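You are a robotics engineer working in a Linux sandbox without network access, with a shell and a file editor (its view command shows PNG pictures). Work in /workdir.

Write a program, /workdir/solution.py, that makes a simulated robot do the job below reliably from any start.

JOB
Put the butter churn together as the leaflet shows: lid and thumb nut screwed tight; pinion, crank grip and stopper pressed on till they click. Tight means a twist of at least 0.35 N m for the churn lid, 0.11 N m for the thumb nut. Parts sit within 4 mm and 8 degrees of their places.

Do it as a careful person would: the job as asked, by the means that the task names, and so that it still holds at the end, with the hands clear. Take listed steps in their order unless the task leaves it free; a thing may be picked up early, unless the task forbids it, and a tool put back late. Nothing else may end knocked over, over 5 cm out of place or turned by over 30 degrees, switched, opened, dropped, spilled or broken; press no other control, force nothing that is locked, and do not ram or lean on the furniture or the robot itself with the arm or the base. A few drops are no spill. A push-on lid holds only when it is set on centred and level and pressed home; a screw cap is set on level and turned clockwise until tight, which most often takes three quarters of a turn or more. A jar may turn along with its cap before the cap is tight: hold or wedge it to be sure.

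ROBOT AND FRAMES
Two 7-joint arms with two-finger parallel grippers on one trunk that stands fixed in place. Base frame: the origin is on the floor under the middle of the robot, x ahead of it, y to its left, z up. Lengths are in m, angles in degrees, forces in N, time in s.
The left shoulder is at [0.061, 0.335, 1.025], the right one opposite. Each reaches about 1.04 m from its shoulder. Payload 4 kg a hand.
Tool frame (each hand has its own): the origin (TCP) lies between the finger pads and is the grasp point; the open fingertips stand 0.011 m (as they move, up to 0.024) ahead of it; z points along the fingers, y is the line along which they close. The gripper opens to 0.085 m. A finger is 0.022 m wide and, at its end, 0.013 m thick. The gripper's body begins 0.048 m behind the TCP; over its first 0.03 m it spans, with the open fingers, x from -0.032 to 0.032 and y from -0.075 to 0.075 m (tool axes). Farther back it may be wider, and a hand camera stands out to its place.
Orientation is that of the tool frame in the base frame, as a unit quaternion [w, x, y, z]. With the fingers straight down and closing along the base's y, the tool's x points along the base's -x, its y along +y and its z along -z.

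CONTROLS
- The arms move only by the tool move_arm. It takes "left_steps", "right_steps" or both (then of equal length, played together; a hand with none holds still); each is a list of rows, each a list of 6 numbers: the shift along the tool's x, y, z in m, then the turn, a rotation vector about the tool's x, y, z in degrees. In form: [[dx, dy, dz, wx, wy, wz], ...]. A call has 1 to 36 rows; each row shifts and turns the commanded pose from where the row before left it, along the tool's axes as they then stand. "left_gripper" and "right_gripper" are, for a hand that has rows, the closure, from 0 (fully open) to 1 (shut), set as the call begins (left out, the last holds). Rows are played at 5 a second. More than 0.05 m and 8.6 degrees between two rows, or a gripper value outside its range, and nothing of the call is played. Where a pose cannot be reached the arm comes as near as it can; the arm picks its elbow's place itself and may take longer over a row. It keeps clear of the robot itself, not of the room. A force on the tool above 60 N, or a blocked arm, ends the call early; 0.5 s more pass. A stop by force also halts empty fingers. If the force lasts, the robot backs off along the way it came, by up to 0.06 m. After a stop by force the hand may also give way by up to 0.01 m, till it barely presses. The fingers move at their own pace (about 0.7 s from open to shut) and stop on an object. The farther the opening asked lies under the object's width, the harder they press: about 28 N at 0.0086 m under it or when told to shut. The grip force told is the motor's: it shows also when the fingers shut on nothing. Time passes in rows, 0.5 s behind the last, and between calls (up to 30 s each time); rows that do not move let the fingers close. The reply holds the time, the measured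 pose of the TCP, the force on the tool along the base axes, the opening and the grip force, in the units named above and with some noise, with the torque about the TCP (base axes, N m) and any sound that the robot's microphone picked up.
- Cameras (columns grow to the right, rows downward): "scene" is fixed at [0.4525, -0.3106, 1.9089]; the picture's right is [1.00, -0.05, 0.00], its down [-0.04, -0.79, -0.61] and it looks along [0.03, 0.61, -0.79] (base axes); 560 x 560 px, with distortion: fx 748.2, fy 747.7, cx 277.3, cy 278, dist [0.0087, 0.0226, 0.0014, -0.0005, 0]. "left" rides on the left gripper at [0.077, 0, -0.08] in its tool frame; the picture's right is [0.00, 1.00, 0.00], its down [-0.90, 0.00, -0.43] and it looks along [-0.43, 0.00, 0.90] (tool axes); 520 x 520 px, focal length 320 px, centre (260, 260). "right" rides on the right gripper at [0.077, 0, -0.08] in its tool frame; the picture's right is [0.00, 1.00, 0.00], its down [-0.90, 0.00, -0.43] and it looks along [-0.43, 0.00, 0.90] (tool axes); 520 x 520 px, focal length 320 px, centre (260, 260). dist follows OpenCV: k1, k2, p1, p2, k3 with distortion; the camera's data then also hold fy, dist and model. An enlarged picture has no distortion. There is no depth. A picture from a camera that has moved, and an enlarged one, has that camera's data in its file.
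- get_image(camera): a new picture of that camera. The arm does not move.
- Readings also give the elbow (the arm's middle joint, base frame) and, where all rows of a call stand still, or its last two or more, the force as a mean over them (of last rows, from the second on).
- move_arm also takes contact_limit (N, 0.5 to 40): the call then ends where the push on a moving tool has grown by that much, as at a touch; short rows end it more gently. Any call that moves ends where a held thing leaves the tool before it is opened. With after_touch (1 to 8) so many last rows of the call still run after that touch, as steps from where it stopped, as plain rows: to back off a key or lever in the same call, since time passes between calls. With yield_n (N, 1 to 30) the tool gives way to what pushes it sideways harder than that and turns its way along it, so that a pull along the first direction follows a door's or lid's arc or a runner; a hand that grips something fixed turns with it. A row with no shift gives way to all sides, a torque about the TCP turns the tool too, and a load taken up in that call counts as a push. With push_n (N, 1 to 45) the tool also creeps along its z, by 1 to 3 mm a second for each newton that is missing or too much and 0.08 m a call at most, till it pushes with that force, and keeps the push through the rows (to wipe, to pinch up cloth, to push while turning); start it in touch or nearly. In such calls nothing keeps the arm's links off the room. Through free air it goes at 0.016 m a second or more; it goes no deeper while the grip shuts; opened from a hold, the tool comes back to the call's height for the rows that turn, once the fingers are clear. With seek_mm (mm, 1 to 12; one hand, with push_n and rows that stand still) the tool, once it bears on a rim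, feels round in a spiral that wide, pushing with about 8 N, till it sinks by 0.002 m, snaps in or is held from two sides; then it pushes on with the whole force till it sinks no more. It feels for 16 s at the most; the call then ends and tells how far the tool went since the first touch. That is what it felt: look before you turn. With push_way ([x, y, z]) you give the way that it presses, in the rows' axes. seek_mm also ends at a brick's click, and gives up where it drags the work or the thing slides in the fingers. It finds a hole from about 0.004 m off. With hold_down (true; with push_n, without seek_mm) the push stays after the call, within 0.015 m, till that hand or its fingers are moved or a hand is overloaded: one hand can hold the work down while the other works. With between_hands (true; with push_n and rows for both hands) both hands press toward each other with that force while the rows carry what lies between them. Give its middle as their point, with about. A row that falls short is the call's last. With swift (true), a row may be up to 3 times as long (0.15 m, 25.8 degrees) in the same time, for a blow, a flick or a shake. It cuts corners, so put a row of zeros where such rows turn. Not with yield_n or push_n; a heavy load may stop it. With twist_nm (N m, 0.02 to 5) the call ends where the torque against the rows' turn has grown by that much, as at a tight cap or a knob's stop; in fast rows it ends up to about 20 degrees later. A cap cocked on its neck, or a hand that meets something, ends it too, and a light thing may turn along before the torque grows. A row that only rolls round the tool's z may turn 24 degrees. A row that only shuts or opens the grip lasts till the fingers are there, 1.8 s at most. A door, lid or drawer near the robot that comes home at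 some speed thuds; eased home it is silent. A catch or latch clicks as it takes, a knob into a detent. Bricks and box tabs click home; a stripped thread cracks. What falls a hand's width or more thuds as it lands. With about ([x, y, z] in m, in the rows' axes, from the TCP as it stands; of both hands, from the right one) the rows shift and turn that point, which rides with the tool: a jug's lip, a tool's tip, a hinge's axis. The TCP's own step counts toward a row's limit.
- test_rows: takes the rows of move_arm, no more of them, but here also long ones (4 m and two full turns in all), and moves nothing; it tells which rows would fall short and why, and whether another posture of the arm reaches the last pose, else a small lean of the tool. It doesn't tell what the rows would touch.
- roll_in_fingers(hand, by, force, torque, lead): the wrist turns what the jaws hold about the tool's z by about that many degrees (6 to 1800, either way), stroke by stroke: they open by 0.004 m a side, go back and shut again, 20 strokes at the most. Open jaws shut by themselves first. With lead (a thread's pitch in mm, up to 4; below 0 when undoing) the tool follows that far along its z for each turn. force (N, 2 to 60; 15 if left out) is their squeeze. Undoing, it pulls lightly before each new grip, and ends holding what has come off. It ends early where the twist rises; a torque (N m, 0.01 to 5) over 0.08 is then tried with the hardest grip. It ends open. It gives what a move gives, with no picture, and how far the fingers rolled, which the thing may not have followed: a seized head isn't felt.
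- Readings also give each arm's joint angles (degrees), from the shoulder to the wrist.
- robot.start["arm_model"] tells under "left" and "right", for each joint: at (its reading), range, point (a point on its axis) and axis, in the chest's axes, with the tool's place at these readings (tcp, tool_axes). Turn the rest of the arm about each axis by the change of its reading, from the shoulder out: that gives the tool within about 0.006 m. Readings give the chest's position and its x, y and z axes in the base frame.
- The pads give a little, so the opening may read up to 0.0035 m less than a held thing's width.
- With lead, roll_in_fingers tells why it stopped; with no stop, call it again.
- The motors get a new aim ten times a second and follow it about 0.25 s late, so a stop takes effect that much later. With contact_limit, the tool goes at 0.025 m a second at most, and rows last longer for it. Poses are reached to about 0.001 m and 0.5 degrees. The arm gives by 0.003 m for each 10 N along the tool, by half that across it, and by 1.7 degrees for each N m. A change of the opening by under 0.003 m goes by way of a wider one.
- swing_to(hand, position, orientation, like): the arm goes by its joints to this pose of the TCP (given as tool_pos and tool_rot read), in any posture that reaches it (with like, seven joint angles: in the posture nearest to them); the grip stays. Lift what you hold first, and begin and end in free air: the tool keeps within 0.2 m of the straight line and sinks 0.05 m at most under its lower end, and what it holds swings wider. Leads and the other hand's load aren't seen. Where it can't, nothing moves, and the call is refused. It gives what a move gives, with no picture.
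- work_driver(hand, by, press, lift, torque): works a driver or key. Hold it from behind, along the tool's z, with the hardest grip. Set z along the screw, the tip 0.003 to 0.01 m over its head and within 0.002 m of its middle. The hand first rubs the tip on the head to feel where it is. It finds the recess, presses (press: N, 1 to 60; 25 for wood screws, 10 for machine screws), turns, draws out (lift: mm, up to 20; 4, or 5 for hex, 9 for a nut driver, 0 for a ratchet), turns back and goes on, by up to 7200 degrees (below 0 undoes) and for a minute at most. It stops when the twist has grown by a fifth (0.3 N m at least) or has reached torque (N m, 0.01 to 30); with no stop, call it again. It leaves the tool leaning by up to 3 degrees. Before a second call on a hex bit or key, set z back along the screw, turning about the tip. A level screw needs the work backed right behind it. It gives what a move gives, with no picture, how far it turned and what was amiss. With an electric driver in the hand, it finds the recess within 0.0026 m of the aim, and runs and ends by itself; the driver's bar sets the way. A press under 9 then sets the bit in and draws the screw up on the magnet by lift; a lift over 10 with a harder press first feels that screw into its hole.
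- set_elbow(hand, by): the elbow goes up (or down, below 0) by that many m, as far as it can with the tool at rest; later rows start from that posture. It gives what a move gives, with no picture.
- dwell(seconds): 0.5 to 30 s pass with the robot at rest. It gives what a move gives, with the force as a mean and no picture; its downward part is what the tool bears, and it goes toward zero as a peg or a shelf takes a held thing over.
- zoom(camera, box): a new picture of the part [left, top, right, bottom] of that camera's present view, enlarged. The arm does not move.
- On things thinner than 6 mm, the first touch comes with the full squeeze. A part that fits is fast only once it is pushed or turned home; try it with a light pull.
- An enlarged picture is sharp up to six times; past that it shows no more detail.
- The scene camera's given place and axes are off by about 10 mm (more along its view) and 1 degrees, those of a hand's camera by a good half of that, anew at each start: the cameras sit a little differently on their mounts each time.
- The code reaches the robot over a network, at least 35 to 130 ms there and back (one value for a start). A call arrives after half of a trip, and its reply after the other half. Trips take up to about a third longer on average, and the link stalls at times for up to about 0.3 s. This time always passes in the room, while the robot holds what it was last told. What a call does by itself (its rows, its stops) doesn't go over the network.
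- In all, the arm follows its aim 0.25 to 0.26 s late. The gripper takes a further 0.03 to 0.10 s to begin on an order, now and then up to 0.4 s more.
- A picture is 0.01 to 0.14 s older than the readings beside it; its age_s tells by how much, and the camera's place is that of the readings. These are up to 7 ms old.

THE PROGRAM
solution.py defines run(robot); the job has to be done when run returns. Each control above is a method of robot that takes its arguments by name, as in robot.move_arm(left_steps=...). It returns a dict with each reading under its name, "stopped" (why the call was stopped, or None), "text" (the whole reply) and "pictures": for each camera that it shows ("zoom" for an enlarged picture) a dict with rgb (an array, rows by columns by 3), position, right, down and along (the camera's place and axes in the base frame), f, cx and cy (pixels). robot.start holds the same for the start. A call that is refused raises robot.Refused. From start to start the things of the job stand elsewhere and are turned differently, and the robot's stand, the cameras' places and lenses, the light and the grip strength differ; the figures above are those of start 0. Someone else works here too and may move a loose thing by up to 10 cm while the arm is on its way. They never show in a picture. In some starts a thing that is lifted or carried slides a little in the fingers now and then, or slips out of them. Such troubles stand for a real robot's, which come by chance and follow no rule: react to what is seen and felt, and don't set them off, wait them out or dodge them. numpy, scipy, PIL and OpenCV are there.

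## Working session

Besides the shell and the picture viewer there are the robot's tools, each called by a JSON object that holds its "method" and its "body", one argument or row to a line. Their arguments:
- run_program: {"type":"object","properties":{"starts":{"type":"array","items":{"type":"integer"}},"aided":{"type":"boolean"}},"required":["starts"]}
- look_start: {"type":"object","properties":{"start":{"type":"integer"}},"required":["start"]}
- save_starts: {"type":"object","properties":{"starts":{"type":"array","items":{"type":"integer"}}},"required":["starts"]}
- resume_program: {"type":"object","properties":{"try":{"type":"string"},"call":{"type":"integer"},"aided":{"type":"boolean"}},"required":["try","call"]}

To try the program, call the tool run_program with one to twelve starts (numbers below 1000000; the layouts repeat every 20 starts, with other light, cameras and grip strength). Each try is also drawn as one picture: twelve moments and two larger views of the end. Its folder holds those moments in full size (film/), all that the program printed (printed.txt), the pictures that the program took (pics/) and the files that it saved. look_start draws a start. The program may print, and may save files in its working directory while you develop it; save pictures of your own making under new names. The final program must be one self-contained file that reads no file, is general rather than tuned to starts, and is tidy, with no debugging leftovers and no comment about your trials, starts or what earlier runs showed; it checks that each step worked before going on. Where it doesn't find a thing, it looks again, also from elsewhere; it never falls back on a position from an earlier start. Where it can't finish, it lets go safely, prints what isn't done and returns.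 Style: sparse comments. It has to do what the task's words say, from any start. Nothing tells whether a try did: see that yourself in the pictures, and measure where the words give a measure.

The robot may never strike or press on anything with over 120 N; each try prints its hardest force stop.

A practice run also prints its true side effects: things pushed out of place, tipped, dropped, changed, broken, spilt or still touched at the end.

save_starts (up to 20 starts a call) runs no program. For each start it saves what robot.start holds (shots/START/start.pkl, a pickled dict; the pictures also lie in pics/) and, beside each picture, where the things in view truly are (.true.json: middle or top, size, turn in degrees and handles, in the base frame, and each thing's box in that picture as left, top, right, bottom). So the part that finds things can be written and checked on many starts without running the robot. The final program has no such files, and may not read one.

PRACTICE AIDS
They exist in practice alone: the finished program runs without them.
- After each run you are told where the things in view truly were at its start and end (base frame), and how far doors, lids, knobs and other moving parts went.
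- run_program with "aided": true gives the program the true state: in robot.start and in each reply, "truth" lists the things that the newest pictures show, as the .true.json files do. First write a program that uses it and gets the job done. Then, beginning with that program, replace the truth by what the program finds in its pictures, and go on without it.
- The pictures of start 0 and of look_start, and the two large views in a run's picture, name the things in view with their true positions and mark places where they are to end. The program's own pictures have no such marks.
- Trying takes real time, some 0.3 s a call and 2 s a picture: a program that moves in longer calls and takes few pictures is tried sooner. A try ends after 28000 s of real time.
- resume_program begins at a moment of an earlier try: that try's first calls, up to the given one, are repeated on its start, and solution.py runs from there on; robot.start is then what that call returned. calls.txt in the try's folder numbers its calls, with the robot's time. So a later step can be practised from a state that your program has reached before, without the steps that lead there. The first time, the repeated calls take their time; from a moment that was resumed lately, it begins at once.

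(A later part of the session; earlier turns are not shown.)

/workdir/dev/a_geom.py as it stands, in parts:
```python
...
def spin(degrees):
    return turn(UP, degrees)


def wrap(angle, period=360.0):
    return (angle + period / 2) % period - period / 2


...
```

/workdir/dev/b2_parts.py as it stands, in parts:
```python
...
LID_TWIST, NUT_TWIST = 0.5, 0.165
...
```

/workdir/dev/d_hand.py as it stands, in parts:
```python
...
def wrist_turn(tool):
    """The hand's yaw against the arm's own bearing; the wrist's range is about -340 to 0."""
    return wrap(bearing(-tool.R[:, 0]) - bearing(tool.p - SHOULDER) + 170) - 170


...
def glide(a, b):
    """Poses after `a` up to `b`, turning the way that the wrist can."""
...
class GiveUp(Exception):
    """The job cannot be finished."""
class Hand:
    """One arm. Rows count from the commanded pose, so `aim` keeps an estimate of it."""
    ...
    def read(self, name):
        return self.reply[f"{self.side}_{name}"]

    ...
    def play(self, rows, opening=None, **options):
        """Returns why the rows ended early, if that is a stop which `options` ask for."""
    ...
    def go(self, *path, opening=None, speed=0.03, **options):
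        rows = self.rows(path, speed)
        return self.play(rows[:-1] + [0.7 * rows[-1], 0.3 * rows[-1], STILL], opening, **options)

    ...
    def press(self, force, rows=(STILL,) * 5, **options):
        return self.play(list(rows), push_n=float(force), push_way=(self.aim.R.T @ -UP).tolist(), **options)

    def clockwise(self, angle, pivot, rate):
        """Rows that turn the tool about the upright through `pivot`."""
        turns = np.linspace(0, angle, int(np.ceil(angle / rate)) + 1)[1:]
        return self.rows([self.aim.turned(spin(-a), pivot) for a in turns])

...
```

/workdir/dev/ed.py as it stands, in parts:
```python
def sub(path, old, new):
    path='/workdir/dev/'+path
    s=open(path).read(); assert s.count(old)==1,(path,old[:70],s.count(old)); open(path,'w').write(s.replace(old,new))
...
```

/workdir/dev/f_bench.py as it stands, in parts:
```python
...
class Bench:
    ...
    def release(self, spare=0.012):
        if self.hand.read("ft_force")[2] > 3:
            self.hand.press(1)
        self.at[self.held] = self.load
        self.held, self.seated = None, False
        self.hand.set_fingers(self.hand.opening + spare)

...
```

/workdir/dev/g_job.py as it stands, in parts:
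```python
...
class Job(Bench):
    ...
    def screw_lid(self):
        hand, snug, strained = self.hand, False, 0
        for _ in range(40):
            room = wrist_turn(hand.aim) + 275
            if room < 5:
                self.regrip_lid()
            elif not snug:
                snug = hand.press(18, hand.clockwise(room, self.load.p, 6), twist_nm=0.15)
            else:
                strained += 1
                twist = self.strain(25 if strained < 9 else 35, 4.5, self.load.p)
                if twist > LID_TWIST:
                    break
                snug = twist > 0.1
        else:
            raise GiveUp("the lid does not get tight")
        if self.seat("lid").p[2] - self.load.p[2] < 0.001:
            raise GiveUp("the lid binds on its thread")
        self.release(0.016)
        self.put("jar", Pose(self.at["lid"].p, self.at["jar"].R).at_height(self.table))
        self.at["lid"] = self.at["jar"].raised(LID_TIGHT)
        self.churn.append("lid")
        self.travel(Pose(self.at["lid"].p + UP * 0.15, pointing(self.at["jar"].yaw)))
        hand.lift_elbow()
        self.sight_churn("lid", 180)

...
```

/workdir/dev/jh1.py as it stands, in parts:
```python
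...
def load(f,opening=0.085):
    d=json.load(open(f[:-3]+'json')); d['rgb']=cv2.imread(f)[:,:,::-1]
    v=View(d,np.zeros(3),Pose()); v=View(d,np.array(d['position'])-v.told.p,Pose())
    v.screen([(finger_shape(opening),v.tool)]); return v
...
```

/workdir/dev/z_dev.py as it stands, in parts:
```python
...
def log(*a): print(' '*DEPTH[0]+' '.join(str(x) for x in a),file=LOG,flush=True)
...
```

```bash
cd /workdir; ls dev; cat dev/mk.py; cat dev/e0.py
```

```text
a_geom.py
b2_parts.py
b_shapes.py
bl.sh
c2_search.py
c_vision.py
cal1.py
cal2.py
cal3.py
cal4.py
cal5.py
cal6.py
cl.sh
d_hand.py
e0.py
e1.py
e10.py
e11.py
e12.py
e13.py
e14.py
e15.py
e16.py
e17.py
e18.py
e19.py
e2.py
e20.py
e3.py
e4.py
e5.py
e6.py
e7.py
e8.py
e9.py
ed.py
f_bench.py
final_044.py
final_049.py
final_065.py
g_job.py
geo.py
jh1.py
jh2.py
jh3.py
jh4.py
jh5.py
jhlib.py
lg.sh
lib0.py
mk.py
nut.py
off.py
ortho.py
ov.py
pr1.py
r201.py
scr.py
st.py
sum.py
t1.py
t10.py
t11.py
t12.py
t13.py
t14.py
t15.py
t16.py
t17.py
t18.py
t19.py
t2.py
t20.py
t21.py
t22.py
t23.py
t24.py
t25.py
t26.py
t27.py
t3.py
t4.py
t5.py
t6.py
t7.py
t8.py
t9.py
z_dev.py
#!/usr/bin/env python3
# mk.py main.py [state.json]  -> solution.py ; mk.py final
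import sys,os
os.chdir('/workdir/dev')
src=''.join(open(f).read() for f in ['a_geom.py','b_shapes.py','b2_parts.py','c_vision.py','c2_search.py','d_hand.py','f_bench.py','g_job.py'] if os.path.exists(f))
if sys.argv[1]!='final':
    src+=open('z_dev.py').read()
    if len(sys.argv)>2: src+='STATE=json.loads(%r)\n'%open(os.path.join('/workdir',sys.argv[2])).read(); import json; print('call',json.load(open(os.path.join('/workdir',sys.argv[2])))['n'])
    src+=open(sys.argv[1]).read()
open('/workdir/solution.py','w').write(src.rstrip()+'\n'); compile(src,'s','exec')
```

```bash
cd /workdir && cat dev/z_dev.py | cut -c1-220; echo ------; cat dev/e0.py; echo -----; sed -n 150,232p dev/d_hand.py; sed -n 302,420p dev/g_job.py
```

```text
# dev hooks
import sys, pickle, json, time, traceback, functools
np.set_printoptions(precision=4, suppress=True, linewidth=200)
NAMES={'stopper':'stopper','drive gear':'gear','pinion gear':'pinion','shaft bush':'bush','churn jar':'jar','churn crank':'crank','thumb nut':'nut','crank grip':'grip','churn lid':'lid','churn dasher':'dasher','dasher bl
LOG=open('log.txt','w'); DEPTH=[0]; SPY=[None]; SNAP=[]
def log(*a): print(' '*DEPTH[0]+' '.join(str(x) for x in a),file=LOG,flush=True)
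def ps(p): return f'({p.p[0]*1e3:.1f},{p.p[1]*1e3:.1f},{p.p[2]*1e3:.1f} yaw {p.yaw:.1f} tilt {p.tilt:.1f})'
def fmt(v):
    if isinstance(v,Pose): return ps(v)
    if isinstance(v,Fit): return f'Fit{ps(v.pose)} s={v.score:.2f}'
    if isinstance(v,(float,np.floating)): return f'{v:.4f}'
    if isinstance(v,(tuple,list)): return '['+','.join(fmt(x) for x in v[:6])+']'
    if isinstance(v,(str,int,bool,np.bool_,type(None))) or isinstance(v,np.ndarray) and v.size<8: return str(v)
    return type(v).__name__
def truepose(t):
    n=NAMES[t['name']]; R=spin(t['yaw']); p=np.array([*t['centre'][:2],t['foot_top_z'][0]])
    if n=='crank': p-=R[:,0]*.030
    if n=='jar': p+=R[:,0]*.0265
    return Pose(p,R)
class Spy:
    def __init__(s,r,n=0):
        s.r=r; s.start=r.start; s.last=r.start; s.Refused=r.Refused; s.n=n; s.truth={}; s.upd(r.start); SPY[0]=s
    def upd(s,r):
        for t in r.get('truth') or []: s.truth[t['name']]=t
    def __getattr__(s,k):
        def f(**a):
            s.n+=1
            r=s.last=getattr(s.r,k)(**a); s.upd(r)
            args={x:(len(y) if 'steps' in x else round(y,3) if isinstance(y,float) else y) for x,y in a.items() if x!='push_way'}
            if 'left_tool_pos' in r:
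                w,x,y,z=r['left_tool_rot']; p=Pose(r['left_tool_pos'],Rotation.from_quat([x,y,z,w]).as_matrix()@FINGERS_DOWN)
                extra=[l for l in r['text'].split('\n') if not l.startswith(('t:','left_','right_','chest','left joints allow','right joints allow','stops so far','hardest'))]
                log(f"#{s.n} t{r['t']} {k}",str(args).replace("'",'').replace('left_',''),ps(p),'F',r['left_ft_force'],'Tz',r['left_wrist_torque'][2],'w',r['left_opening'],'q7',r['left_joint angles'][6],*(['Q1',r['left_j
            return r
        return f
def trace(cls,*names):
    for n in names:
        def mk(f,n):
            @functools.wraps(f)
            def g(self,*a,**k):
                log('>',n,*[fmt(x) for x in a if not isinstance(x,View)]); DEPTH[0]+=1
                try: r=f(self,*a,**k)
                except Exception as e: DEPTH[0]-=1; log('!',n,repr(e)); raise
                DEPTH[0]-=1
                if r is not None: log('<',n,fmt(r),('in_hand '+ps(Pose(R=FINGERS_DOWN)@self.in_hand) if n=='check_grip' else ''))
                return r
            return g
        if hasattr(cls,n): setattr(cls,n,mk(getattr(cls,n),n))
_look=Hand.look
def look(self,*a,**k):
    v=_look(self,*a,**k); v.n=SPY[0].n; v.opening=self.opening; return v
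Hand.look=look
_refine=refine
def refine(views,shape,pose,*a,**k):
    f=_refine(views,shape,pose,*a,**k)
    name=[n for n in SHAPES if SHAPES[n] is shape]
    for v in views:
        SNAP.append(dict(n=getattr(v,'n',0),name=name[0] if name else '?',guess=(pose.p,pose.R),pose=(f.pose.p,f.pose.R),cam=(v.pose.p,v.pose.R),tcp=v.tool.p,score=f.score,opening=getattr(v,'opening',0),U=[m[0].project(f
    return f
def finish(): pickle.dump(SNAP,open('snap.pkl','wb'))
def tr(*names):
    for t in SPY[0].truth.values():
        if NAMES.get(t['name']) in names: log('TRUTH',t['name'],t['centre'],t['yaw'],'tilt',t.get('tilt'),t['foot_top_z'])
_locate=locate
def locate(view,shape,*a,**k):
    f=_locate(view,shape,*a,**k)
    if sys._getframe(1).f_code.co_name not in ('<genexpr>','relocate'): log('locate',([n for n in SHAPES if SHAPES[n] is shape]+['tip'])[0],fmt(f))
    return f
_scan=Bench.scan
def scan(self,*a):
    r=[e for e in _scan(self,*a) if e[0]>0.25]; log('scan',*[f'{n}:{s:.2f}@{p(SHAPES[n].middle)[0]*1e3:.0f},{p(SHAPES[n].middle)[1]*1e3:.0f},t{p.tilt:.0f}#{v.n}' for s,n,p,v in r if s>0.25]); return r
Bench.scan=scan
def after(name,g):
    f=getattr(Job,name)
    def h(self,*a,**k):
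        try: return f(self,*a,**k)
        finally: g(self,*a)
    setattr(Job,name,h)
def report(job,*names):
    for n in names:
        if n in job.at: log('AT',n,ps(job.at[n]),'mid',job.middle(n))
        tr(n)
def cal(job):
    json.dump(dict(mount=[job.hand.mount.p.tolist(),job.hand.mount.R.tolist()]),open('state_cal.json','w')); log('table',job.table)
    T={NAMES[k]:truepose(t) for k,t in SPY[0].truth.items() if k in NAMES}
    log('SURVEY',*[f'{n}:{np.linalg.norm(p.p-T[n].p)*1e3:.1f}'+(f'/{wrap(p.yaw-T[n].yaw):.0f}' if SHAPES[n].period==360 else '') for n,p in job.at.items() if n in T])
after('sight',report); after('search',lambda j,*n: len(n)==1 and report(j,*n)); after('calibrate',cal); after('fasten',lambda j,n: tr(n,'jar',*['crank']*(n in('nut','grip'))))
after('check_grip',lambda j: j.held and log('grip',j.held,f's={j.grip_score:.2f} skew {j.skew:.1f}',ps(Pose(R=FINGERS_DOWN)@j.in_hand),j.well_held()))
trace(Job,'take_off','find_lid','pick','set_on','fasten','put_down','find','search','slide_on','shaft_tip','withdraw','square_crank')
_jh=jar_heading
def jar_heading(view,foot):
    r=_jh(view,foot); t=SPY[0].truth.get('churn jar'); log('HEADING',round(r[0],1),wrap(r[1]),t and t['yaw'])
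    if t and (r[0]<=2 or abs(wrap(r[1]-t['yaw']))>2.5): EVENTS.append(f'heading {r[0]:.1f} {wrap(r[1]-t["yaw"]):.0f}')
    return r
_advance=Job.advance
def advance(self,name):
    try: _advance(self,name)
    except Exception as e:
        EVENTS.append(f'{name}@{SPY[0].n}:{type(e).__name__[0]} {str(e)[:28]}')
        if not isinstance(e,(Trouble,GiveUp)): log(traceback.format_exc())
        raise
Job.advance=advance; EVENTS=[]
_run=run
def run(robot):
    robot=Spy(robot)
    try: _run(robot)
    except Exception: traceback.print_exc(); log(traceback.format_exc())
    finally: finish(); print(*EVENTS,sep='; '); log('EVENTS',*EVENTS); import resource; log('RES',resource.getrusage(0).ru_maxrss//1000,'MB',round(time.process_time()),'s')
------
-----

    def __init__(self, robot, side):
        self.robot, self.side = robot, side
        self.reply = robot.start
        self.aim = self.pose
        self.mount = Pose()
        self.heard = ""

    def read(self, name):
        return self.reply[f"{self.side}_{name}"]

    @property
    def pose(self):
        w, x, y, z = self.read("tool_rot")
        return Pose(self.read("tool_pos"), Rotation.from_quat([x, y, z, w]).as_matrix())

    @property
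    def opening(self):
        return self.read("opening")

    def note(self, reply):
        self.reply = reply
        self.heard += " " + str(reply.get("heard", ""))
        return reply["stopped"]

    def send(self, rows, **options):
        stopped = self.note(self.robot.move_arm(**{f"{self.side}_steps": np.array(rows).tolist()}, **options))
        for row in rows:
            self.aim = self.aim @ small_move(np.concatenate([row[:3], np.radians(row[3:])]))
        return stopped or ("out of reach" if "out of reach" in self.reply["text"] else None)

    def play(self, rows, opening=None, **options):
        """Returns why the rows ended early, if that is a stop which `options` ask for."""
        grip = {} if opening is None else {f"{self.side}_gripper": float(np.clip(1 - opening / WIDEST, 0, 1))}
        stopped = None
        for i in range(0, len(rows), 36):
            stopped = stopped or self.send(rows[i:i + 36], **grip, **options)
        if np.any(rows) or options:
            before = self.aim.p
            while not (stopped or options) and min(np.linalg.norm(self.pose.p - self.aim.p) - 2 * MM,
                                                   np.linalg.norm(self.pose.p - before) - 0.5 * MM) > 0:
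                before = self.pose.p
                stopped = self.send([STILL] * 2)
            self.follow()
        if stopped:
            self.aim = self.pose
            if "left the tool" in stopped:
                raise Lost("it left the fingers")
            if stopped == "out of reach":
                raise OutOfReach(stopped)
            if not {"contact_limit", "twist_nm", "seek_mm"} & set(options):
                raise Trouble(stopped)
        return stopped

    def follow(self):
        off = self.aim.inv() @ self.pose
        error = np.concatenate([off.p, Rotation.from_matrix(off.R).as_rotvec()])
        scatter = np.repeat([1.5 * MM, np.radians(0.8)], 3)
        self.aim = self.aim @ small_move(error - 0.65 * np.clip(error, -scatter, scatter))

    def rows(self, path, speed=0.03, rate=8.2):
        """Rows through the poses of `path`, each at most `speed` m and `rate` degrees."""
        rows, here = [], self.aim
        for goal in path:
            swing = Rotation.from_matrix(here.R.T @ goal.R).as_rotvec(degrees=True)
            shift = goal.p - here.p
            n = int(max(np.linalg.norm(shift) / speed, np.linalg.norm(swing) / rate)) + 1
            R = here.R
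            for _ in range(n):
                rows.append(np.concatenate([R.T @ shift, swing]) / n)
                R = R @ Rotation.from_rotvec(swing / n, degrees=True).as_matrix()
            here = goal
        return rows

    def go(self, *path, opening=None, speed=0.03, **options):
        rows = self.rows(path, speed)
        return self.play(rows[:-1] + [0.7 * rows[-1], 0.3 * rows[-1], STILL], opening, **options)

    def set_fingers(self, opening):
        self.play([STILL], opening)

    def press(self, force, rows=(STILL,) * 5, **options):
        return self.play(list(rows), push_n=float(force), push_way=(self.aim.R.T @ -UP).tolist(), **options)
    def fasten(self, name):
        """Make the part on its seat fast, let go of it and see that it stays there."""
        if not self.held and (name in SCREWED or name in PRESSED and not self.clicked):
            self.take_hold(name)
            self.seated = True
        if name in SCREWED:
            return self.screw_lid() if name == "lid" else self.screw_nut()
        if self.held:
            self.press_home() if name in PRESSED else self.release(0.022 if name == "dasher" else 0.012)
            self.hand.go(*way_out(self.hand.pose, 0.06), speed=0.02)
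            self.see_seated(name, 20)
        if name in PRESSED and not self.clicked:
            if self.presses < 4 or np.linalg.norm(self.at[name].p - self.seat(name).p) > 0.004:
                raise Trouble("it does not click")
            print(f"No click was heard from the {name}, but it is pressed down to its seat.")
        self.churn.append(name)

    def take_off(self, name):
        """Lift a part that seems to sit badly on the churn; if it does not come away, it is fast on its seat."""
        self.take_hold(name)
        grasp = self.hand.aim
        self.seated = bool(self.hand.go(grasp.raised(0.03), speed=0.003, contact_limit=3))
        self.hand.go(grasp, speed=0.003) if self.seated else self.check_grip()

    def advance(self, name):
        """Do what comes next for this part."""
        if name not in self.at:
            self.find(name)
        elif self.seated or not self.held and self.on_seat(name):
            self.fasten(name)
        elif not self.held:
            self.take_off(name) if self.at[name].p[2] > self.table + 0.1 else self.pick(name)
        elif self.well_held() and self.misses < 3 and self.reaches(self.places(name), self.in_hand):
            self.set_on(name)
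        else:
            self.put_down()

    def persist(self, step, done):
        troubles = []
        for _ in range(50):
            if done() or len(troubles) > 13:
                break
            try:
                if not self.held:
                    self.hand.untwist(LOOKOUTS[0])
                step()
            except (Trouble, self.robot.Refused) as trouble:
                troubles.append(str(trouble))
                self.awkward.append(self.chosen)
                if isinstance(trouble, Lost):
                    self.lose()
        if not done():
            raise GiveUp(troubles[-1] if troubles else "it cannot be grasped squarely")

    def see_through(self, step):
        results = []
        self.persist(lambda: results.append(step()), lambda: results)

    def assemble(self):
        with suppress(Trouble):
            Hand(self.robot, "right").go(PARKED)
        self.see_through(self.survey)
        self.see_through(self.sight_handle)
        for name in ORDER:
            self.hand.heard, self.presses = "", 0
            self.persist(lambda: self.advance(name), lambda: name in self.churn)
            if name in ("dasher", "nut"):
                self.see_through(self.sight_handle if name == "dasher" else self.square_crank)

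    def withdraw(self):
        """Put down what is held and take the hand clear."""
        for _ in range(4):
            try:
                if self.held:
                    self.release(0.016) if self.seated else self.put_down()
                return self.travel(CLEAR)
            except Lost:
                self.lose()
            except Exception as trouble:
                print("Withdrawing:", trouble)


def run(robot):
    job = Job(robot)
    try:
        job.assemble()
    except Exception as reason:
        print(f"Stopped: {reason}. Not fitted:", ", ".join(name for name in ORDER if name not in job.churn))
    else:
        print("The churn is put together.")
    job.withdraw()
```

```bash
cd /workdir && cat > dev/e21.py <<'EOF'
WATCH=[False]
_send=Hand.send
def send(self,rows,**o):
    r=_send(self,rows,**o)
    if WATCH[0] and ('push_n' in o or 'left_gripper' in o):
        self.robot.get_image(camera='scene'); T=SPY[0].truth
        log('   JAR',T['churn jar']['yaw'],'tilt',T['churn jar'].get('tilt'),'LID',T['churn lid']['centre'],T['churn lid']['yaw'],'T',self.read('wrist_torque'))
    return r
Hand.send=send
_sl=Job.screw_lid
def screw_lid(self):
    WATCH[0]=True; y0=SPY[0].truth['churn jar']['yaw']
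    try: _sl(self)
    finally: WATCH[0]=False
    EVENTS.append('jar turned %.0f lid-jar %.0f'%(wrap(SPY[0].truth['churn jar']['yaw']-y0),wrap(SPY[0].truth['churn lid']['yaw']-SPY[0].truth['churn jar']['yaw'])))
Job.screw_lid=screw_lid
ORDER=ORDER[:2]
EOF
grep -n "^ORDER" dev/*_*.py | grep -v final; python3 dev/mk.py e21.py
```

```text
dev/b2_parts.py:68:ORDER = tuple(PARTS)
```

{"method": "run_program", "body": {
  "starts": [303,223],
  "aided": true
}}

```text
start 303: the program ran to its end; ended at 554 s after 393 calls; force stops 0; side effects: none; picture: runs/070_start303/film.png
truly, at the start (base frame, m): churn jar middle [0.5, 0.498, 0.802], turned -43.0 degrees; churn dasher middle [0.504, 0.675, 0.829], turned 28.0 degrees; shaft bush middle [0.323, 0.487, 0.75], turned 31.0 degrees; drive gear middle [0.276, 0.625, 0.752], turned 40.0 degrees; churn crank middle [0.583, 0.3, 0.756], turned -61.0 degrees; churn lid middle [0.716, 0.381, 0.782], turned -35.0 degrees; pinion gear middle [0.402, 0.657, 0.75], turned 23.0 degrees; thumb nut middle [0.517, 0.287, 0.751], turned 30.0 degrees; crank grip middle [0.617, 0.214, 0.762], turned 52.0 degrees; stopper middle [0.472, 0.752, 0.754], turned 75.0 degrees; dasher block middle [0.504, 0.675, 0.754], turned 28.0 degrees; churn leaflet middle [0.806, 0.634, 0.873], turned -41.0 degrees
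truly, at the end (base frame, m): churn jar middle [0.5, 0.498, 0.802], turned -43.0 degrees; churn dasher middle [0.504, 0.675, 0.829], turned 28.0 degrees; shaft bush middle [0.323, 0.487, 0.75], turned 31.0 degrees; drive gear middle [0.276, 0.625, 0.752], turned 40.0 degrees; churn crank middle [0.583, 0.3, 0.756], turned -61.0 degrees; churn lid middle [0.716, 0.381, 0.782], turned -35.0 degrees; pinion gear middle [0.402, 0.657, 0.75], turned 23.0 degrees; thumb nut middle [0.517, 0.287, 0.751], turned 30.0 degrees; crank grip middle [0.617, 0.214, 0.762], turned 52.0 degrees; stopper middle [0.472, 0.752, 0.754], turned 75.0 degrees
Stopped: too little is in view to measure the camera. Not fitted: dasher, lid

start 223: the program ran to its end; ended at 674 s after 484 calls; force stops 0; side effects: none; picture: runs/070_start223/film.png
truly, at the start (base frame, m): churn jar middle [0.5, 0.498, 0.802], turned -43.0 degrees; churn dasher middle [0.504, 0.675, 0.829], turned 28.0 degrees; shaft bush middle [0.323, 0.487, 0.75], turned 31.0 degrees; drive gear middle [0.276, 0.625, 0.752], turned 40.0 degrees; churn crank middle [0.583, 0.3, 0.756], turned -61.0 degrees; churn lid middle [0.716, 0.381, 0.782], turned -35.0 degrees; pinion gear middle [0.402, 0.657, 0.75], turned 23.0 degrees; thumb nut middle [0.517, 0.287, 0.751], turned 30.0 degrees; crank grip middle [0.617, 0.214, 0.762], turned 52.0 degrees; stopper middle [0.472, 0.752, 0.754], turned 75.0 degrees; dasher block middle [0.504, 0.675, 0.754], turned 28.0 degrees
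truly, at the end (base frame, m): churn jar middle [0.5, 0.498, 0.802], turned -43.0 degrees; churn dasher middle [0.504, 0.675, 0.829], turned 28.0 degrees; shaft bush middle [0.323, 0.487, 0.75], turned 31.0 degrees; drive gear middle [0.276, 0.625, 0.752], turned 40.0 degrees; churn crank middle [0.583, 0.3, 0.756], turned -61.0 degrees; churn lid middle [0.716, 0.381, 0.782], turned -35.0 degrees; pinion gear middle [0.402, 0.657, 0.75], turned 23.0 degrees; thumb nut middle [0.517, 0.287, 0.751], turned 30.0 degrees; crank grip middle [0.617, 0.214, 0.762], turned 52.0 degrees; stopper middle [0.472, 0.752, 0.754], turned 75.0 degrees
Stopped: too little is in view to measure the camera. Not fitted: dasher, lid
```

```bash
cd /workdir && rm -rf runs/070*/pics && sed -i '$d' dev/e21.py && python3 - <<'EOF'
s=open('/workdir/dev/e21.py').read()
s=s.replace("Job.screw_lid=screw_lid","    raise GiveUp('lid only')\nJob.screw_lid=screw_lid")
open('/workdir/dev/e21.py','w').write(s)
EOF
tail -8 dev/e21.py; python3 dev/mk.py e21.py
```

```text
_sl=Job.screw_lid
def screw_lid(self):
    WATCH[0]=True; y0=SPY[0].truth['churn jar']['yaw']
    try: _sl(self)
    finally: WATCH[0]=False
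    EVENTS.append('jar turned %.0f lid-jar %.0f'%(wrap(SPY[0].truth['churn jar']['yaw']-y0),wrap(SPY[0].truth['churn lid']['yaw']-SPY[0].truth['churn jar']['yaw'])))
    raise GiveUp('lid only')
Job.screw_lid=screw_lid
```

{"method": "run_program", "body": {
  "starts": [303,223],
  "aided": true
}}

```text
start 303: the program ran to its end; ended at 180 s after 117 calls; force stops 0; side effects: none; picture: runs/071_start303/film.png
truly, at the start (base frame, m): churn jar middle [0.5, 0.498, 0.802], turned -43.0 degrees; churn dasher middle [0.504, 0.675, 0.829], turned 28.0 degrees; shaft bush middle [0.323, 0.487, 0.75], turned 31.0 degrees; drive gear middle [0.276, 0.625, 0.752], turned 40.0 degrees; churn crank middle [0.583, 0.3, 0.756], turned -61.0 degrees; churn lid middle [0.716, 0.381, 0.782], turned -35.0 degrees; pinion gear middle [0.402, 0.657, 0.75], turned 23.0 degrees; thumb nut middle [0.517, 0.287, 0.751], turned 30.0 degrees; crank grip middle [0.617, 0.214, 0.762], turned 52.0 degrees; stopper middle [0.472, 0.752, 0.754], turned 75.0 degrees; dasher block middle [0.504, 0.675, 0.754], turned 28.0 degrees; churn leaflet middle [0.806, 0.634, 0.873], turned -41.0 degrees
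truly, at the end (base frame, m): churn jar middle [0.5, 0.497, 0.802], turned -44.0 degrees; churn dasher middle [0.519, 0.479, 0.828], turned 5.0 degrees; shaft bush middle [0.323, 0.487, 0.75], turned 31.0 degrees; drive gear middle [0.276, 0.625, 0.752], turned 40.0 degrees; churn crank middle [0.583, 0.3, 0.756], turned -61.0 degrees; churn lid middle [0.519, 0.478, 0.896], turned -46.0 degrees; pinion gear middle [0.402, 0.657, 0.75], turned 23.0 degrees; thumb nut middle [0.517, 0.287, 0.751], turned 30.0 degrees; crank grip middle [0.617, 0.214, 0.762], turned 52.0 degrees; stopper middle [0.472, 0.752, 0.754], turned 75.0 degrees
Stopped: lid only. Not fitted: bush, pinion, gear, crank, nut, grip, stopper
jar turned -1 lid-jar -2; lid@116:G lid only

start 223: the program ran to its end; ended at 186 s after 144 calls; force stops 0; side effects: none; picture: runs/071_start223/film.png
truly, at the start (base frame, m): churn jar middle [0.5, 0.498, 0.802], turned -43.0 degrees; churn dasher middle [0.504, 0.675, 0.829], turned 28.0 degrees; shaft bush middle [0.323, 0.487, 0.75], turned 31.0 degrees; drive gear middle [0.276, 0.625, 0.752], turned 40.0 degrees; churn crank middle [0.583, 0.3, 0.756], turned -61.0 degrees; churn lid middle [0.716, 0.381, 0.782], turned -35.0 degrees; pinion gear middle [0.402, 0.657, 0.75], turned 23.0 degrees; thumb nut middle [0.517, 0.287, 0.751], turned 30.0 degrees; crank grip middle [0.617, 0.214, 0.762], turned 52.0 degrees; stopper middle [0.472, 0.752, 0.754], turned 75.0 degrees; dasher block middle [0.504, 0.675, 0.754], turned 28.0 degrees
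truly, at the end (base frame, m): churn jar middle [0.499, 0.496, 0.802], turned -41.0 degrees; churn dasher middle [0.519, 0.479, 0.828], turned 7.0 degrees; shaft bush middle [0.323, 0.487, 0.75], turned 31.0 degrees; drive gear middle [0.276, 0.625, 0.752], turned 40.0 degrees; churn crank middle [0.583, 0.3, 0.756], turned -61.0 degrees; churn lid middle [0.519, 0.479, 0.896], turned -42.0 degrees; pinion gear middle [0.402, 0.657, 0.75], turned 23.0 degrees; thumb nut middle [0.517, 0.287, 0.751], turned 30.0 degrees; crank grip middle [0.617, 0.214, 0.762], turned 52.0 degrees; stopper middle [0.472, 0.752, 0.754], turned 75.0 degrees
Stopped: lid only. Not fitted: bush, pinion, gear, crank, nut, grip, stopper
jar turned 2 lid-jar -1; lid@143:G lid only
```

```bash
cd /workdir && rm -rf runs/071*/pics; for s in 303 223; do awk '/^> fasten lid/,0' runs/071_start$s/log.txt | grep -B1 "JAR" | grep -v "^--" | sed 's/ move_arm//; s/ el \[.*\]//; s/ w 0.*q7/ q7/' | cut -c1-170; done
```

```text
 #82 t127.1 {steps: 35, push_n: 18.0, twist_nm: 0.15} (520.3,478.8,896.6 yaw 102.3 tilt 0.0) F [-6.0, -2.0, 14.2] Tz 0.06 q7 76.6
    JAR -44.0 tilt 0 LID [0.52, 0.479, 0.898] 105.0 T [0.02, 0.1, 0.06]
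 #84 t128.7 {steps: 5, push_n: 1.0} (520.4,479.5,897.2 yaw 102.3 tilt 0.3) F [-0.6, -2.8, -1.5] Tz -0.06 q7 77.0
    JAR -44.0 tilt 0 LID [0.52, 0.48, 0.898] 105.0 T [-0.09, -0.1, -0.06]
 #86 t129.8 {steps: 1, gripper: 0.461} (520.4,480.6,897.2 yaw 102.3 tilt 0.3) F [0.3, -0.2, -0.2] Tz 0.02 q7 77.1
    JAR -44.0 tilt 0 LID [0.52, 0.479, 0.898] 105.0 T [0.02, 0.01, 0.02]
 #93 t144.8 {steps: 1, gripper: 1.0} (520.3,478.6,896.7 yaw -77.7 tilt 0.1) F [3.3, 0.8, -0.5] Tz -0.01 q7 -80.1
    JAR -44.0 tilt 0 LID [0.52, 0.479, 0.898] 105.0 T [-0.03, -0.04, -0.01]
 #95 t151.3 {steps: 31, push_n: 18.0, twist_nm: 0.15} (519.3,479.5,893.9 yaw 146.2 tilt 0.0) F [0.4, 0.3, 1.7] Tz -0.03 q7 36.7 stopped in row 25 (left hand): the torque 
    JAR -42.0 tilt 0 LID [0.52, 0.479, 0.896] -29.0 T [-0.04, -0.02, -0.03]
 #97 t153.1 {steps: 6, push_n: 25.0} (519.6,479.6,893.8 yaw 142.6 tilt 0.0) F [-6.2, -1.2, 26.6] Tz 0.24 q7 39.9
    JAR -43.0 tilt 0 LID [0.52, 0.479, 0.896] -32.0 T [-0.21, 0.29, 0.24]
 #99 t154.9 {steps: 6, push_n: 25.0} (519.6,479.7,893.8 yaw 137.8 tilt 0.1) F [-4.1, -0.3, 26.4] Tz 0.41 q7 43.8
    JAR -43.0 tilt 0 LID [0.52, 0.479, 0.896] -37.0 T [-0.18, 0.39, 0.41]
 #101 t156.8 {steps: 6, push_n: 25.0} (519.7,479.6,893.7 yaw 133.5 tilt 0.2) F [-1.1, -0.4, 26.2] Tz 0.47 q7 47.6
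    JAR -43.0 tilt 0 LID [0.52, 0.479, 0.896] -41.0 T [-0.2, 0.48, 0.47]
 #103 t158.6 {steps: 6, push_n: 25.0} (519.8,479.5,893.9 yaw 129.2 tilt 0.2) F [0.1, -0.7, 24.5] Tz 0.42 q7 51.2
    JAR -43.0 tilt 0 LID [0.52, 0.479, 0.896] -44.0 T [-0.17, 0.45, 0.42]
 #105 t160.4 {steps: 6, push_n: 25.0} (520.4,478.8,893.6 yaw 124.3 tilt 0.3) F [0.3, -1.6, 25.7] Tz 0.24 q7 55.3
    JAR -43.0 tilt 0 LID [0.52, 0.479, 0.896] -45.0 T [-0.24, 0.46, 0.24]
 #107 t162.3 {steps: 6, push_n: 25.0} (520.7,478.1,893.8 yaw 120.3 tilt 0.2) F [1.4, -0.8, 24.4] Tz 0.58 q7 58.6
    JAR -43.0 tilt 0 LID [0.52, 0.479, 0.896] -45.0 T [-0.28, 0.45, 0.58]
 #109 t163.9 {steps: 5, push_n: 1.0} (519.2,477.3,894.0 yaw 119.2 tilt 0.5) F [3.8, -0.5, 1.5] Tz 0.01 q7 59.5
    JAR -44.0 tilt 0 LID [0.519, 0.479, 0.896] -46.0 T [-0.07, -0.12, 0.01]
 #111 t165.8 {steps: 1, gripper: 0.466} (519.5,477.2,893.7 yaw 119.1 tilt 0.1) F [-0.2, -0.3, 0.4] Tz 0.01 q7 59.5
    JAR -44.0 tilt 0 LID [0.519, 0.478, 0.896] -46.0 T [-0.01, -0.04, 0.01]
 #112 t139.9 {steps: 35, push_n: 18.0, twist_nm: 0.15} (520.4,477.8,895.7 yaw 102.9 tilt 0.7) F [-1.1, 2.8, 15.1] Tz 0.06 q7 71.9
    JAR -44.0 tilt 0 LID [0.52, 0.479, 0.898] 108.0 T [-0.08, 0.23, 0.06]
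 #114 t141.5 {steps: 5, push_n: 1.0} (520.2,477.6,895.8 yaw 102.7 tilt 0.7) F [2.7, 2.0, -1.2] Tz -0.05 q7 72.1
    JAR -44.0 tilt 0 LID [0.52, 0.479, 0.898] 108.0 T [-0.01, 0.03, -0.05]
 #116 t142.5 {steps: 1, gripper: 0.46} (520.4,477.4,895.8 yaw 102.6 tilt 0.7) F [0.1, 0.9, -0.3] Tz 0.01 q7 72.3
    JAR -44.0 tilt 0 LID [0.52, 0.479, 0.898] 108.0 T [-0.02, -0.02, 0.01]
 #123 t156.5 {steps: 1, gripper: 1.0} (519.7,480.4,896.2 yaw -77.0 tilt 0.6) F [1.7, 0.1, -0.7] Tz 0.0 q7 -82.7
    JAR -44.0 tilt 0 LID [0.52, 0.479, 0.898] 108.0 T [0.04, 0.0, 0.0]
 #125 t162.2 {steps: 31, push_n: 18.0, twist_nm: 0.15} (521.0,477.5,893.8 yaw 143.3 tilt 0.3) F [-0.6, 0.3, 0.8] Tz -0.12 q7 36.2 stopped in row 26 (left hand): the torqu
    JAR -42.0 tilt 0 LID [0.519, 0.478, 0.896] -29.0 T [-0.12, 0.01, -0.12]
 #127 t163.9 {steps: 6, push_n: 25.0} (521.9,477.2,894.0 yaw 139.1 tilt 0.1) F [-6.5, -2.1, 25.6] Tz 0.09 q7 39.7
    JAR -42.0 tilt 0 LID [0.52, 0.479, 0.896] -30.0 T [-0.27, 0.24, 0.09]
 #129 t164.8 {steps: 7, push_n: 18.0, twist_nm: 0.15} (522.0,477.5,894.1 yaw 138.2 tilt 0.2) F [-0.6, 1.3, 1.8] Tz -0.08 q7 40.8 stopped in row 2 (left hand): the torque 
    JAR -39.0 tilt 0 LID [0.52, 0.479, 0.896] -30.0 T [-0.05, 0.0, -0.08]
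 #131 t166.7 {steps: 6, push_n: 25.0} (522.2,477.4,893.9 yaw 134.4 tilt 0.1) F [-6.3, -1.1, 25.3] Tz 0.35 q7 44.0
    JAR -39.0 tilt 0 LID [0.52, 0.479, 0.896] -32.0 T [-0.23, 0.34, 0.35]
 #133 t168.4 {steps: 6, push_n: 25.0} (522.0,477.2,893.9 yaw 129.9 tilt 0.1) F [-2.4, -1.1, 24.8] Tz 0.46 q7 47.8
    JAR -39.0 tilt 0 LID [0.52, 0.479, 0.896] -37.0 T [-0.17, 0.44, 0.46]
 #135 t170.2 {steps: 6, push_n: 25.0} (521.8,477.1,893.8 yaw 126.0 tilt 0.2) F [-2.2, -1.9, 25.0] Tz 0.58 q7 51.2
    JAR -39.0 tilt 0 LID [0.52, 0.479, 0.896] -40.0 T [-0.2, 0.43, 0.58]
 #137 t171.8 {steps: 5, push_n: 1.0} (520.2,476.3,894.1 yaw 125.0 tilt 0.3) F [3.5, -0.6, 0.2] Tz 0.03 q7 52.1
    JAR -40.0 tilt 0 LID [0.519, 0.479, 0.896] -41.0 T [-0.07, -0.02, 0.03]
 #139 t173.0 {steps: 1, gripper: 0.471} (519.3,477.2,893.0 yaw 124.5 tilt 0.4) F [-0.1, 0.0, 0.3] Tz -0.01 q7 52.2
    JAR -41.0 tilt 0 LID [0.519, 0.479, 0.896] -42.0 T [0.02, 0.0, -0.01]
```

```bash
cd /workdir && grep -n "LID_TWIST\|LID_TIGHT\|NUT_TWIST" dev/b2_parts.py dev/g_job.py dev/f_bench.py | head; python3 - <<'EOF'
exec(open('/workdir/dev/ed.py').read())
import inspect
print(open('/workdir/dev/ed.py').read())
EOF
sed -n 1,22p dev/g_job.py; grep -n "def sight_churn" -A22 dev/*_bench.py dev/g_job.py | cut -d: -f2- | cut -c1-160
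```

```text
dev/b2_parts.py:70:LID_TWIST, NUT_TWIST = 0.5, 0.165
dev/b2_parts.py:71:BLOCK_FOOT, LID_TIGHT, NUT_PITCH, NUT_TRAVEL = 8 * MM, 113 * MM, 1.25, 6.5 * MM
dev/g_job.py:244:                if twist > LID_TWIST:
dev/g_job.py:253:        self.at["lid"] = self.at["jar"].raised(LID_TIGHT)
dev/g_job.py:265:        while len(twists) < 30 and sum(twists[-3:]) / 3 < NUT_TWIST:
dev/g_job.py:267:        return sum(twists[-3:]) / 3 >= NUT_TWIST
def sub(path, old, new):
    path='/workdir/dev/'+path
    s=open(path).read(); assert s.count(old)==1,(path,old[:70],s.count(old)); open(path,'w').write(s.replace(old,new))
def between(path, a, b, new):
    path='/workdir/dev/'+path
    s=open(path).read(); i=s.index(a); j=s.index(b,i) if b else len(s); open(path,'w').write(s[:i]+new+s[j:])

# ----------------------------------------------------------------- the job

class Job(Bench):
    presses = 0

    def seat(self, name):
        host, place, _ = SEATS[name]
        return self.at[host] @ Pose(np.multiply(place, MM))

    def yaws_for(self, name):
        """The lid and the crank are to end pointing away from the handle, the gear's teeth between the pinion's."""
        if name == "gear":
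            phase = wrap(self.at["lid"].yaw - self.at["pinion"].yaw, 36) / 36
            return (np.arange(26) + phase - 0.5) * 360 / 26
        return {"lid": [-7.5], "crank": [0]}.get(name, range(0, 360, 10))

    def places(self, name):
        return [(yaw, self.seat(name) @ Pose(R=spin(yaw))) for yaw in self.yaws_for(name)]

    def reaches(self, places, in_hand):
        return any(workable(place @ in_hand.inv()) for _, place in places)

61:    def sight_churn(self, name, swing=0):
dev/g_job.py-62-        view, shape, pose = self.picture_of(name), SHAPES[name], self.at[name]
dev/g_job.py-63-        fit = best([refine([view], shape, pose, ON_TABLE), locate(view, shape, [pose], 0.012, ON_TABLE, swing)])

dev/g_job.py-65-            self.forget(name)
dev/g_job.py-66-            self.find_lid() if name == "lid" else self.find_jar()
dev/g_job.py-67-            raise Trouble("the churn is not where it was")
dev/g_job.py-68-        self.put(name, fit.pose if name == "lid" else Pose(fit.pose.p, pose.R))
dev/g_job.py-69-        self.astray = False
dev/g_job.py-70-        return view
dev/g_job.py-71-

dev/g_job.py-73-        """Look down on the jar from one side after another, until its heading is beyond doubt."""
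dev/g_job.py-74-        sights = []

dev/g_job.py-76-            self.travel(above(self.at["jar"].p, self.table + 0.29, yaw), WIDEST)
dev/g_job.py-77-            view = self.sight_churn("jar")
dev/g_job.py-78-            sights.append(jar_heading(view, self.at["jar"].p))

dev/g_job.py-80-                break
dev/g_job.py-81-        self.at["jar"] = Pose(self.at["jar"].p, spin(max(sights)[1]))
dev/g_job.py-82-
```

```bash
cd /workdir && python3 - <<'EOF'
exec(open('/workdir/dev/ed.py').read())
sub('b2_parts.py',"LID_TWIST, NUT_TWIST = 0.5, 0.165\n","LID_TWIST, NUT_TWIST = 0.5, 0.165\nPOST_PLAY = 14  # degrees that the lid's post turns in the fingers before its rib catches\n")
sub('g_job.py','''            raise GiveUp("the lid binds on its thread")
        self.release(0.016)
''','''            raise GiveUp("the lid binds on its thread")
        self.turn_jar_back()
        self.release(0.016)
''')
sub('g_job.py','''    def screw_lid(self):
''','''    def turn_jar_back(self):
        """Unpressed, a jar that has turned along follows its tight lid back."""
        hand = self.hand
        hand.press(1)
        turned = wrap(self.at["jar"].yaw - self.load.yaw - POST_PLAY)
        if 8 < turned < 75:
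            hand.go(*glide(hand.aim, hand.aim.turned(spin(turned), self.load.p)))

    def screw_lid(self):
''')
EOF
grep -n "def glide" -A10 dev/d_hand.py; cat > dev/e22.py <<'EOF'
# provoke the jar to turn along: the first snug stop is followed by an unpressed turn
import random
_strain=Job.strain; DONE=[]
def strain(self,force,angle,pivot):
    if self.held=='lid' and not DONE:
        a=15+int(self.hand.reply['t']*10)%30; DONE.append(a); EVENTS.append('provoked %d'%a)
        a=min(a,wrist_turn(self.hand.aim)+275-5)
        self.hand.press(1); self.hand.play(self.hand.clockwise(a,pivot,3))
    return _strain(self,force,angle,pivot)
Job.strain=strain
def truth(self,tag):
    self.robot.get_image(camera='scene'); T=SPY[0].truth; EVENTS.append('%s jar %.0f lid %.0f z %s'%(tag,wrap(T['churn jar']['yaw']-Y0[0]),wrap(T['churn lid']['yaw']-Y0[0]),T['churn lid']['centre'][2]))
_tb=Job.turn_jar_back
def turn_jar_back(self):
    truth(self,'before'); _tb(self); truth(self,'after')
Job.turn_jar_back=turn_jar_back
_sl=Job.screw_lid; Y0=[]
def screw_lid(self):
    Y0.append(SPY[0].truth['churn jar']['yaw'])
    _sl(self)
    truth(self,'end')
    raise GiveUp('lid only')
Job.screw_lid=screw_lid
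EOF
python3 dev/mk.py e22.py
```

```text
103:def glide(a, b):
104-    """Poses after `a` up to `b`, turning the way that the wrist can."""
105-    swing = swing_between(a, b)
106-    rest = Rotation.from_matrix((spin(swing) @ a.R).T @ b.R).as_rotvec(degrees=True)
107-    count = 1 + int(np.linalg.norm((b.p - a.p)[:2]) / 0.03 + (abs(swing) + np.linalg.norm(rest)) / 15)
108-    return [Pose(a.p + share * (b.p - a.p), spin(share * swing) @ a.R @ turn(rest, share))
109-            for share in np.linspace(0, 1, count + 1)[1:]]
110-
111-
112-def within_reach(tool):
113-    """The nearest pose that the arm can take: less lean toward the shoulder, else nearer or farther."""
```

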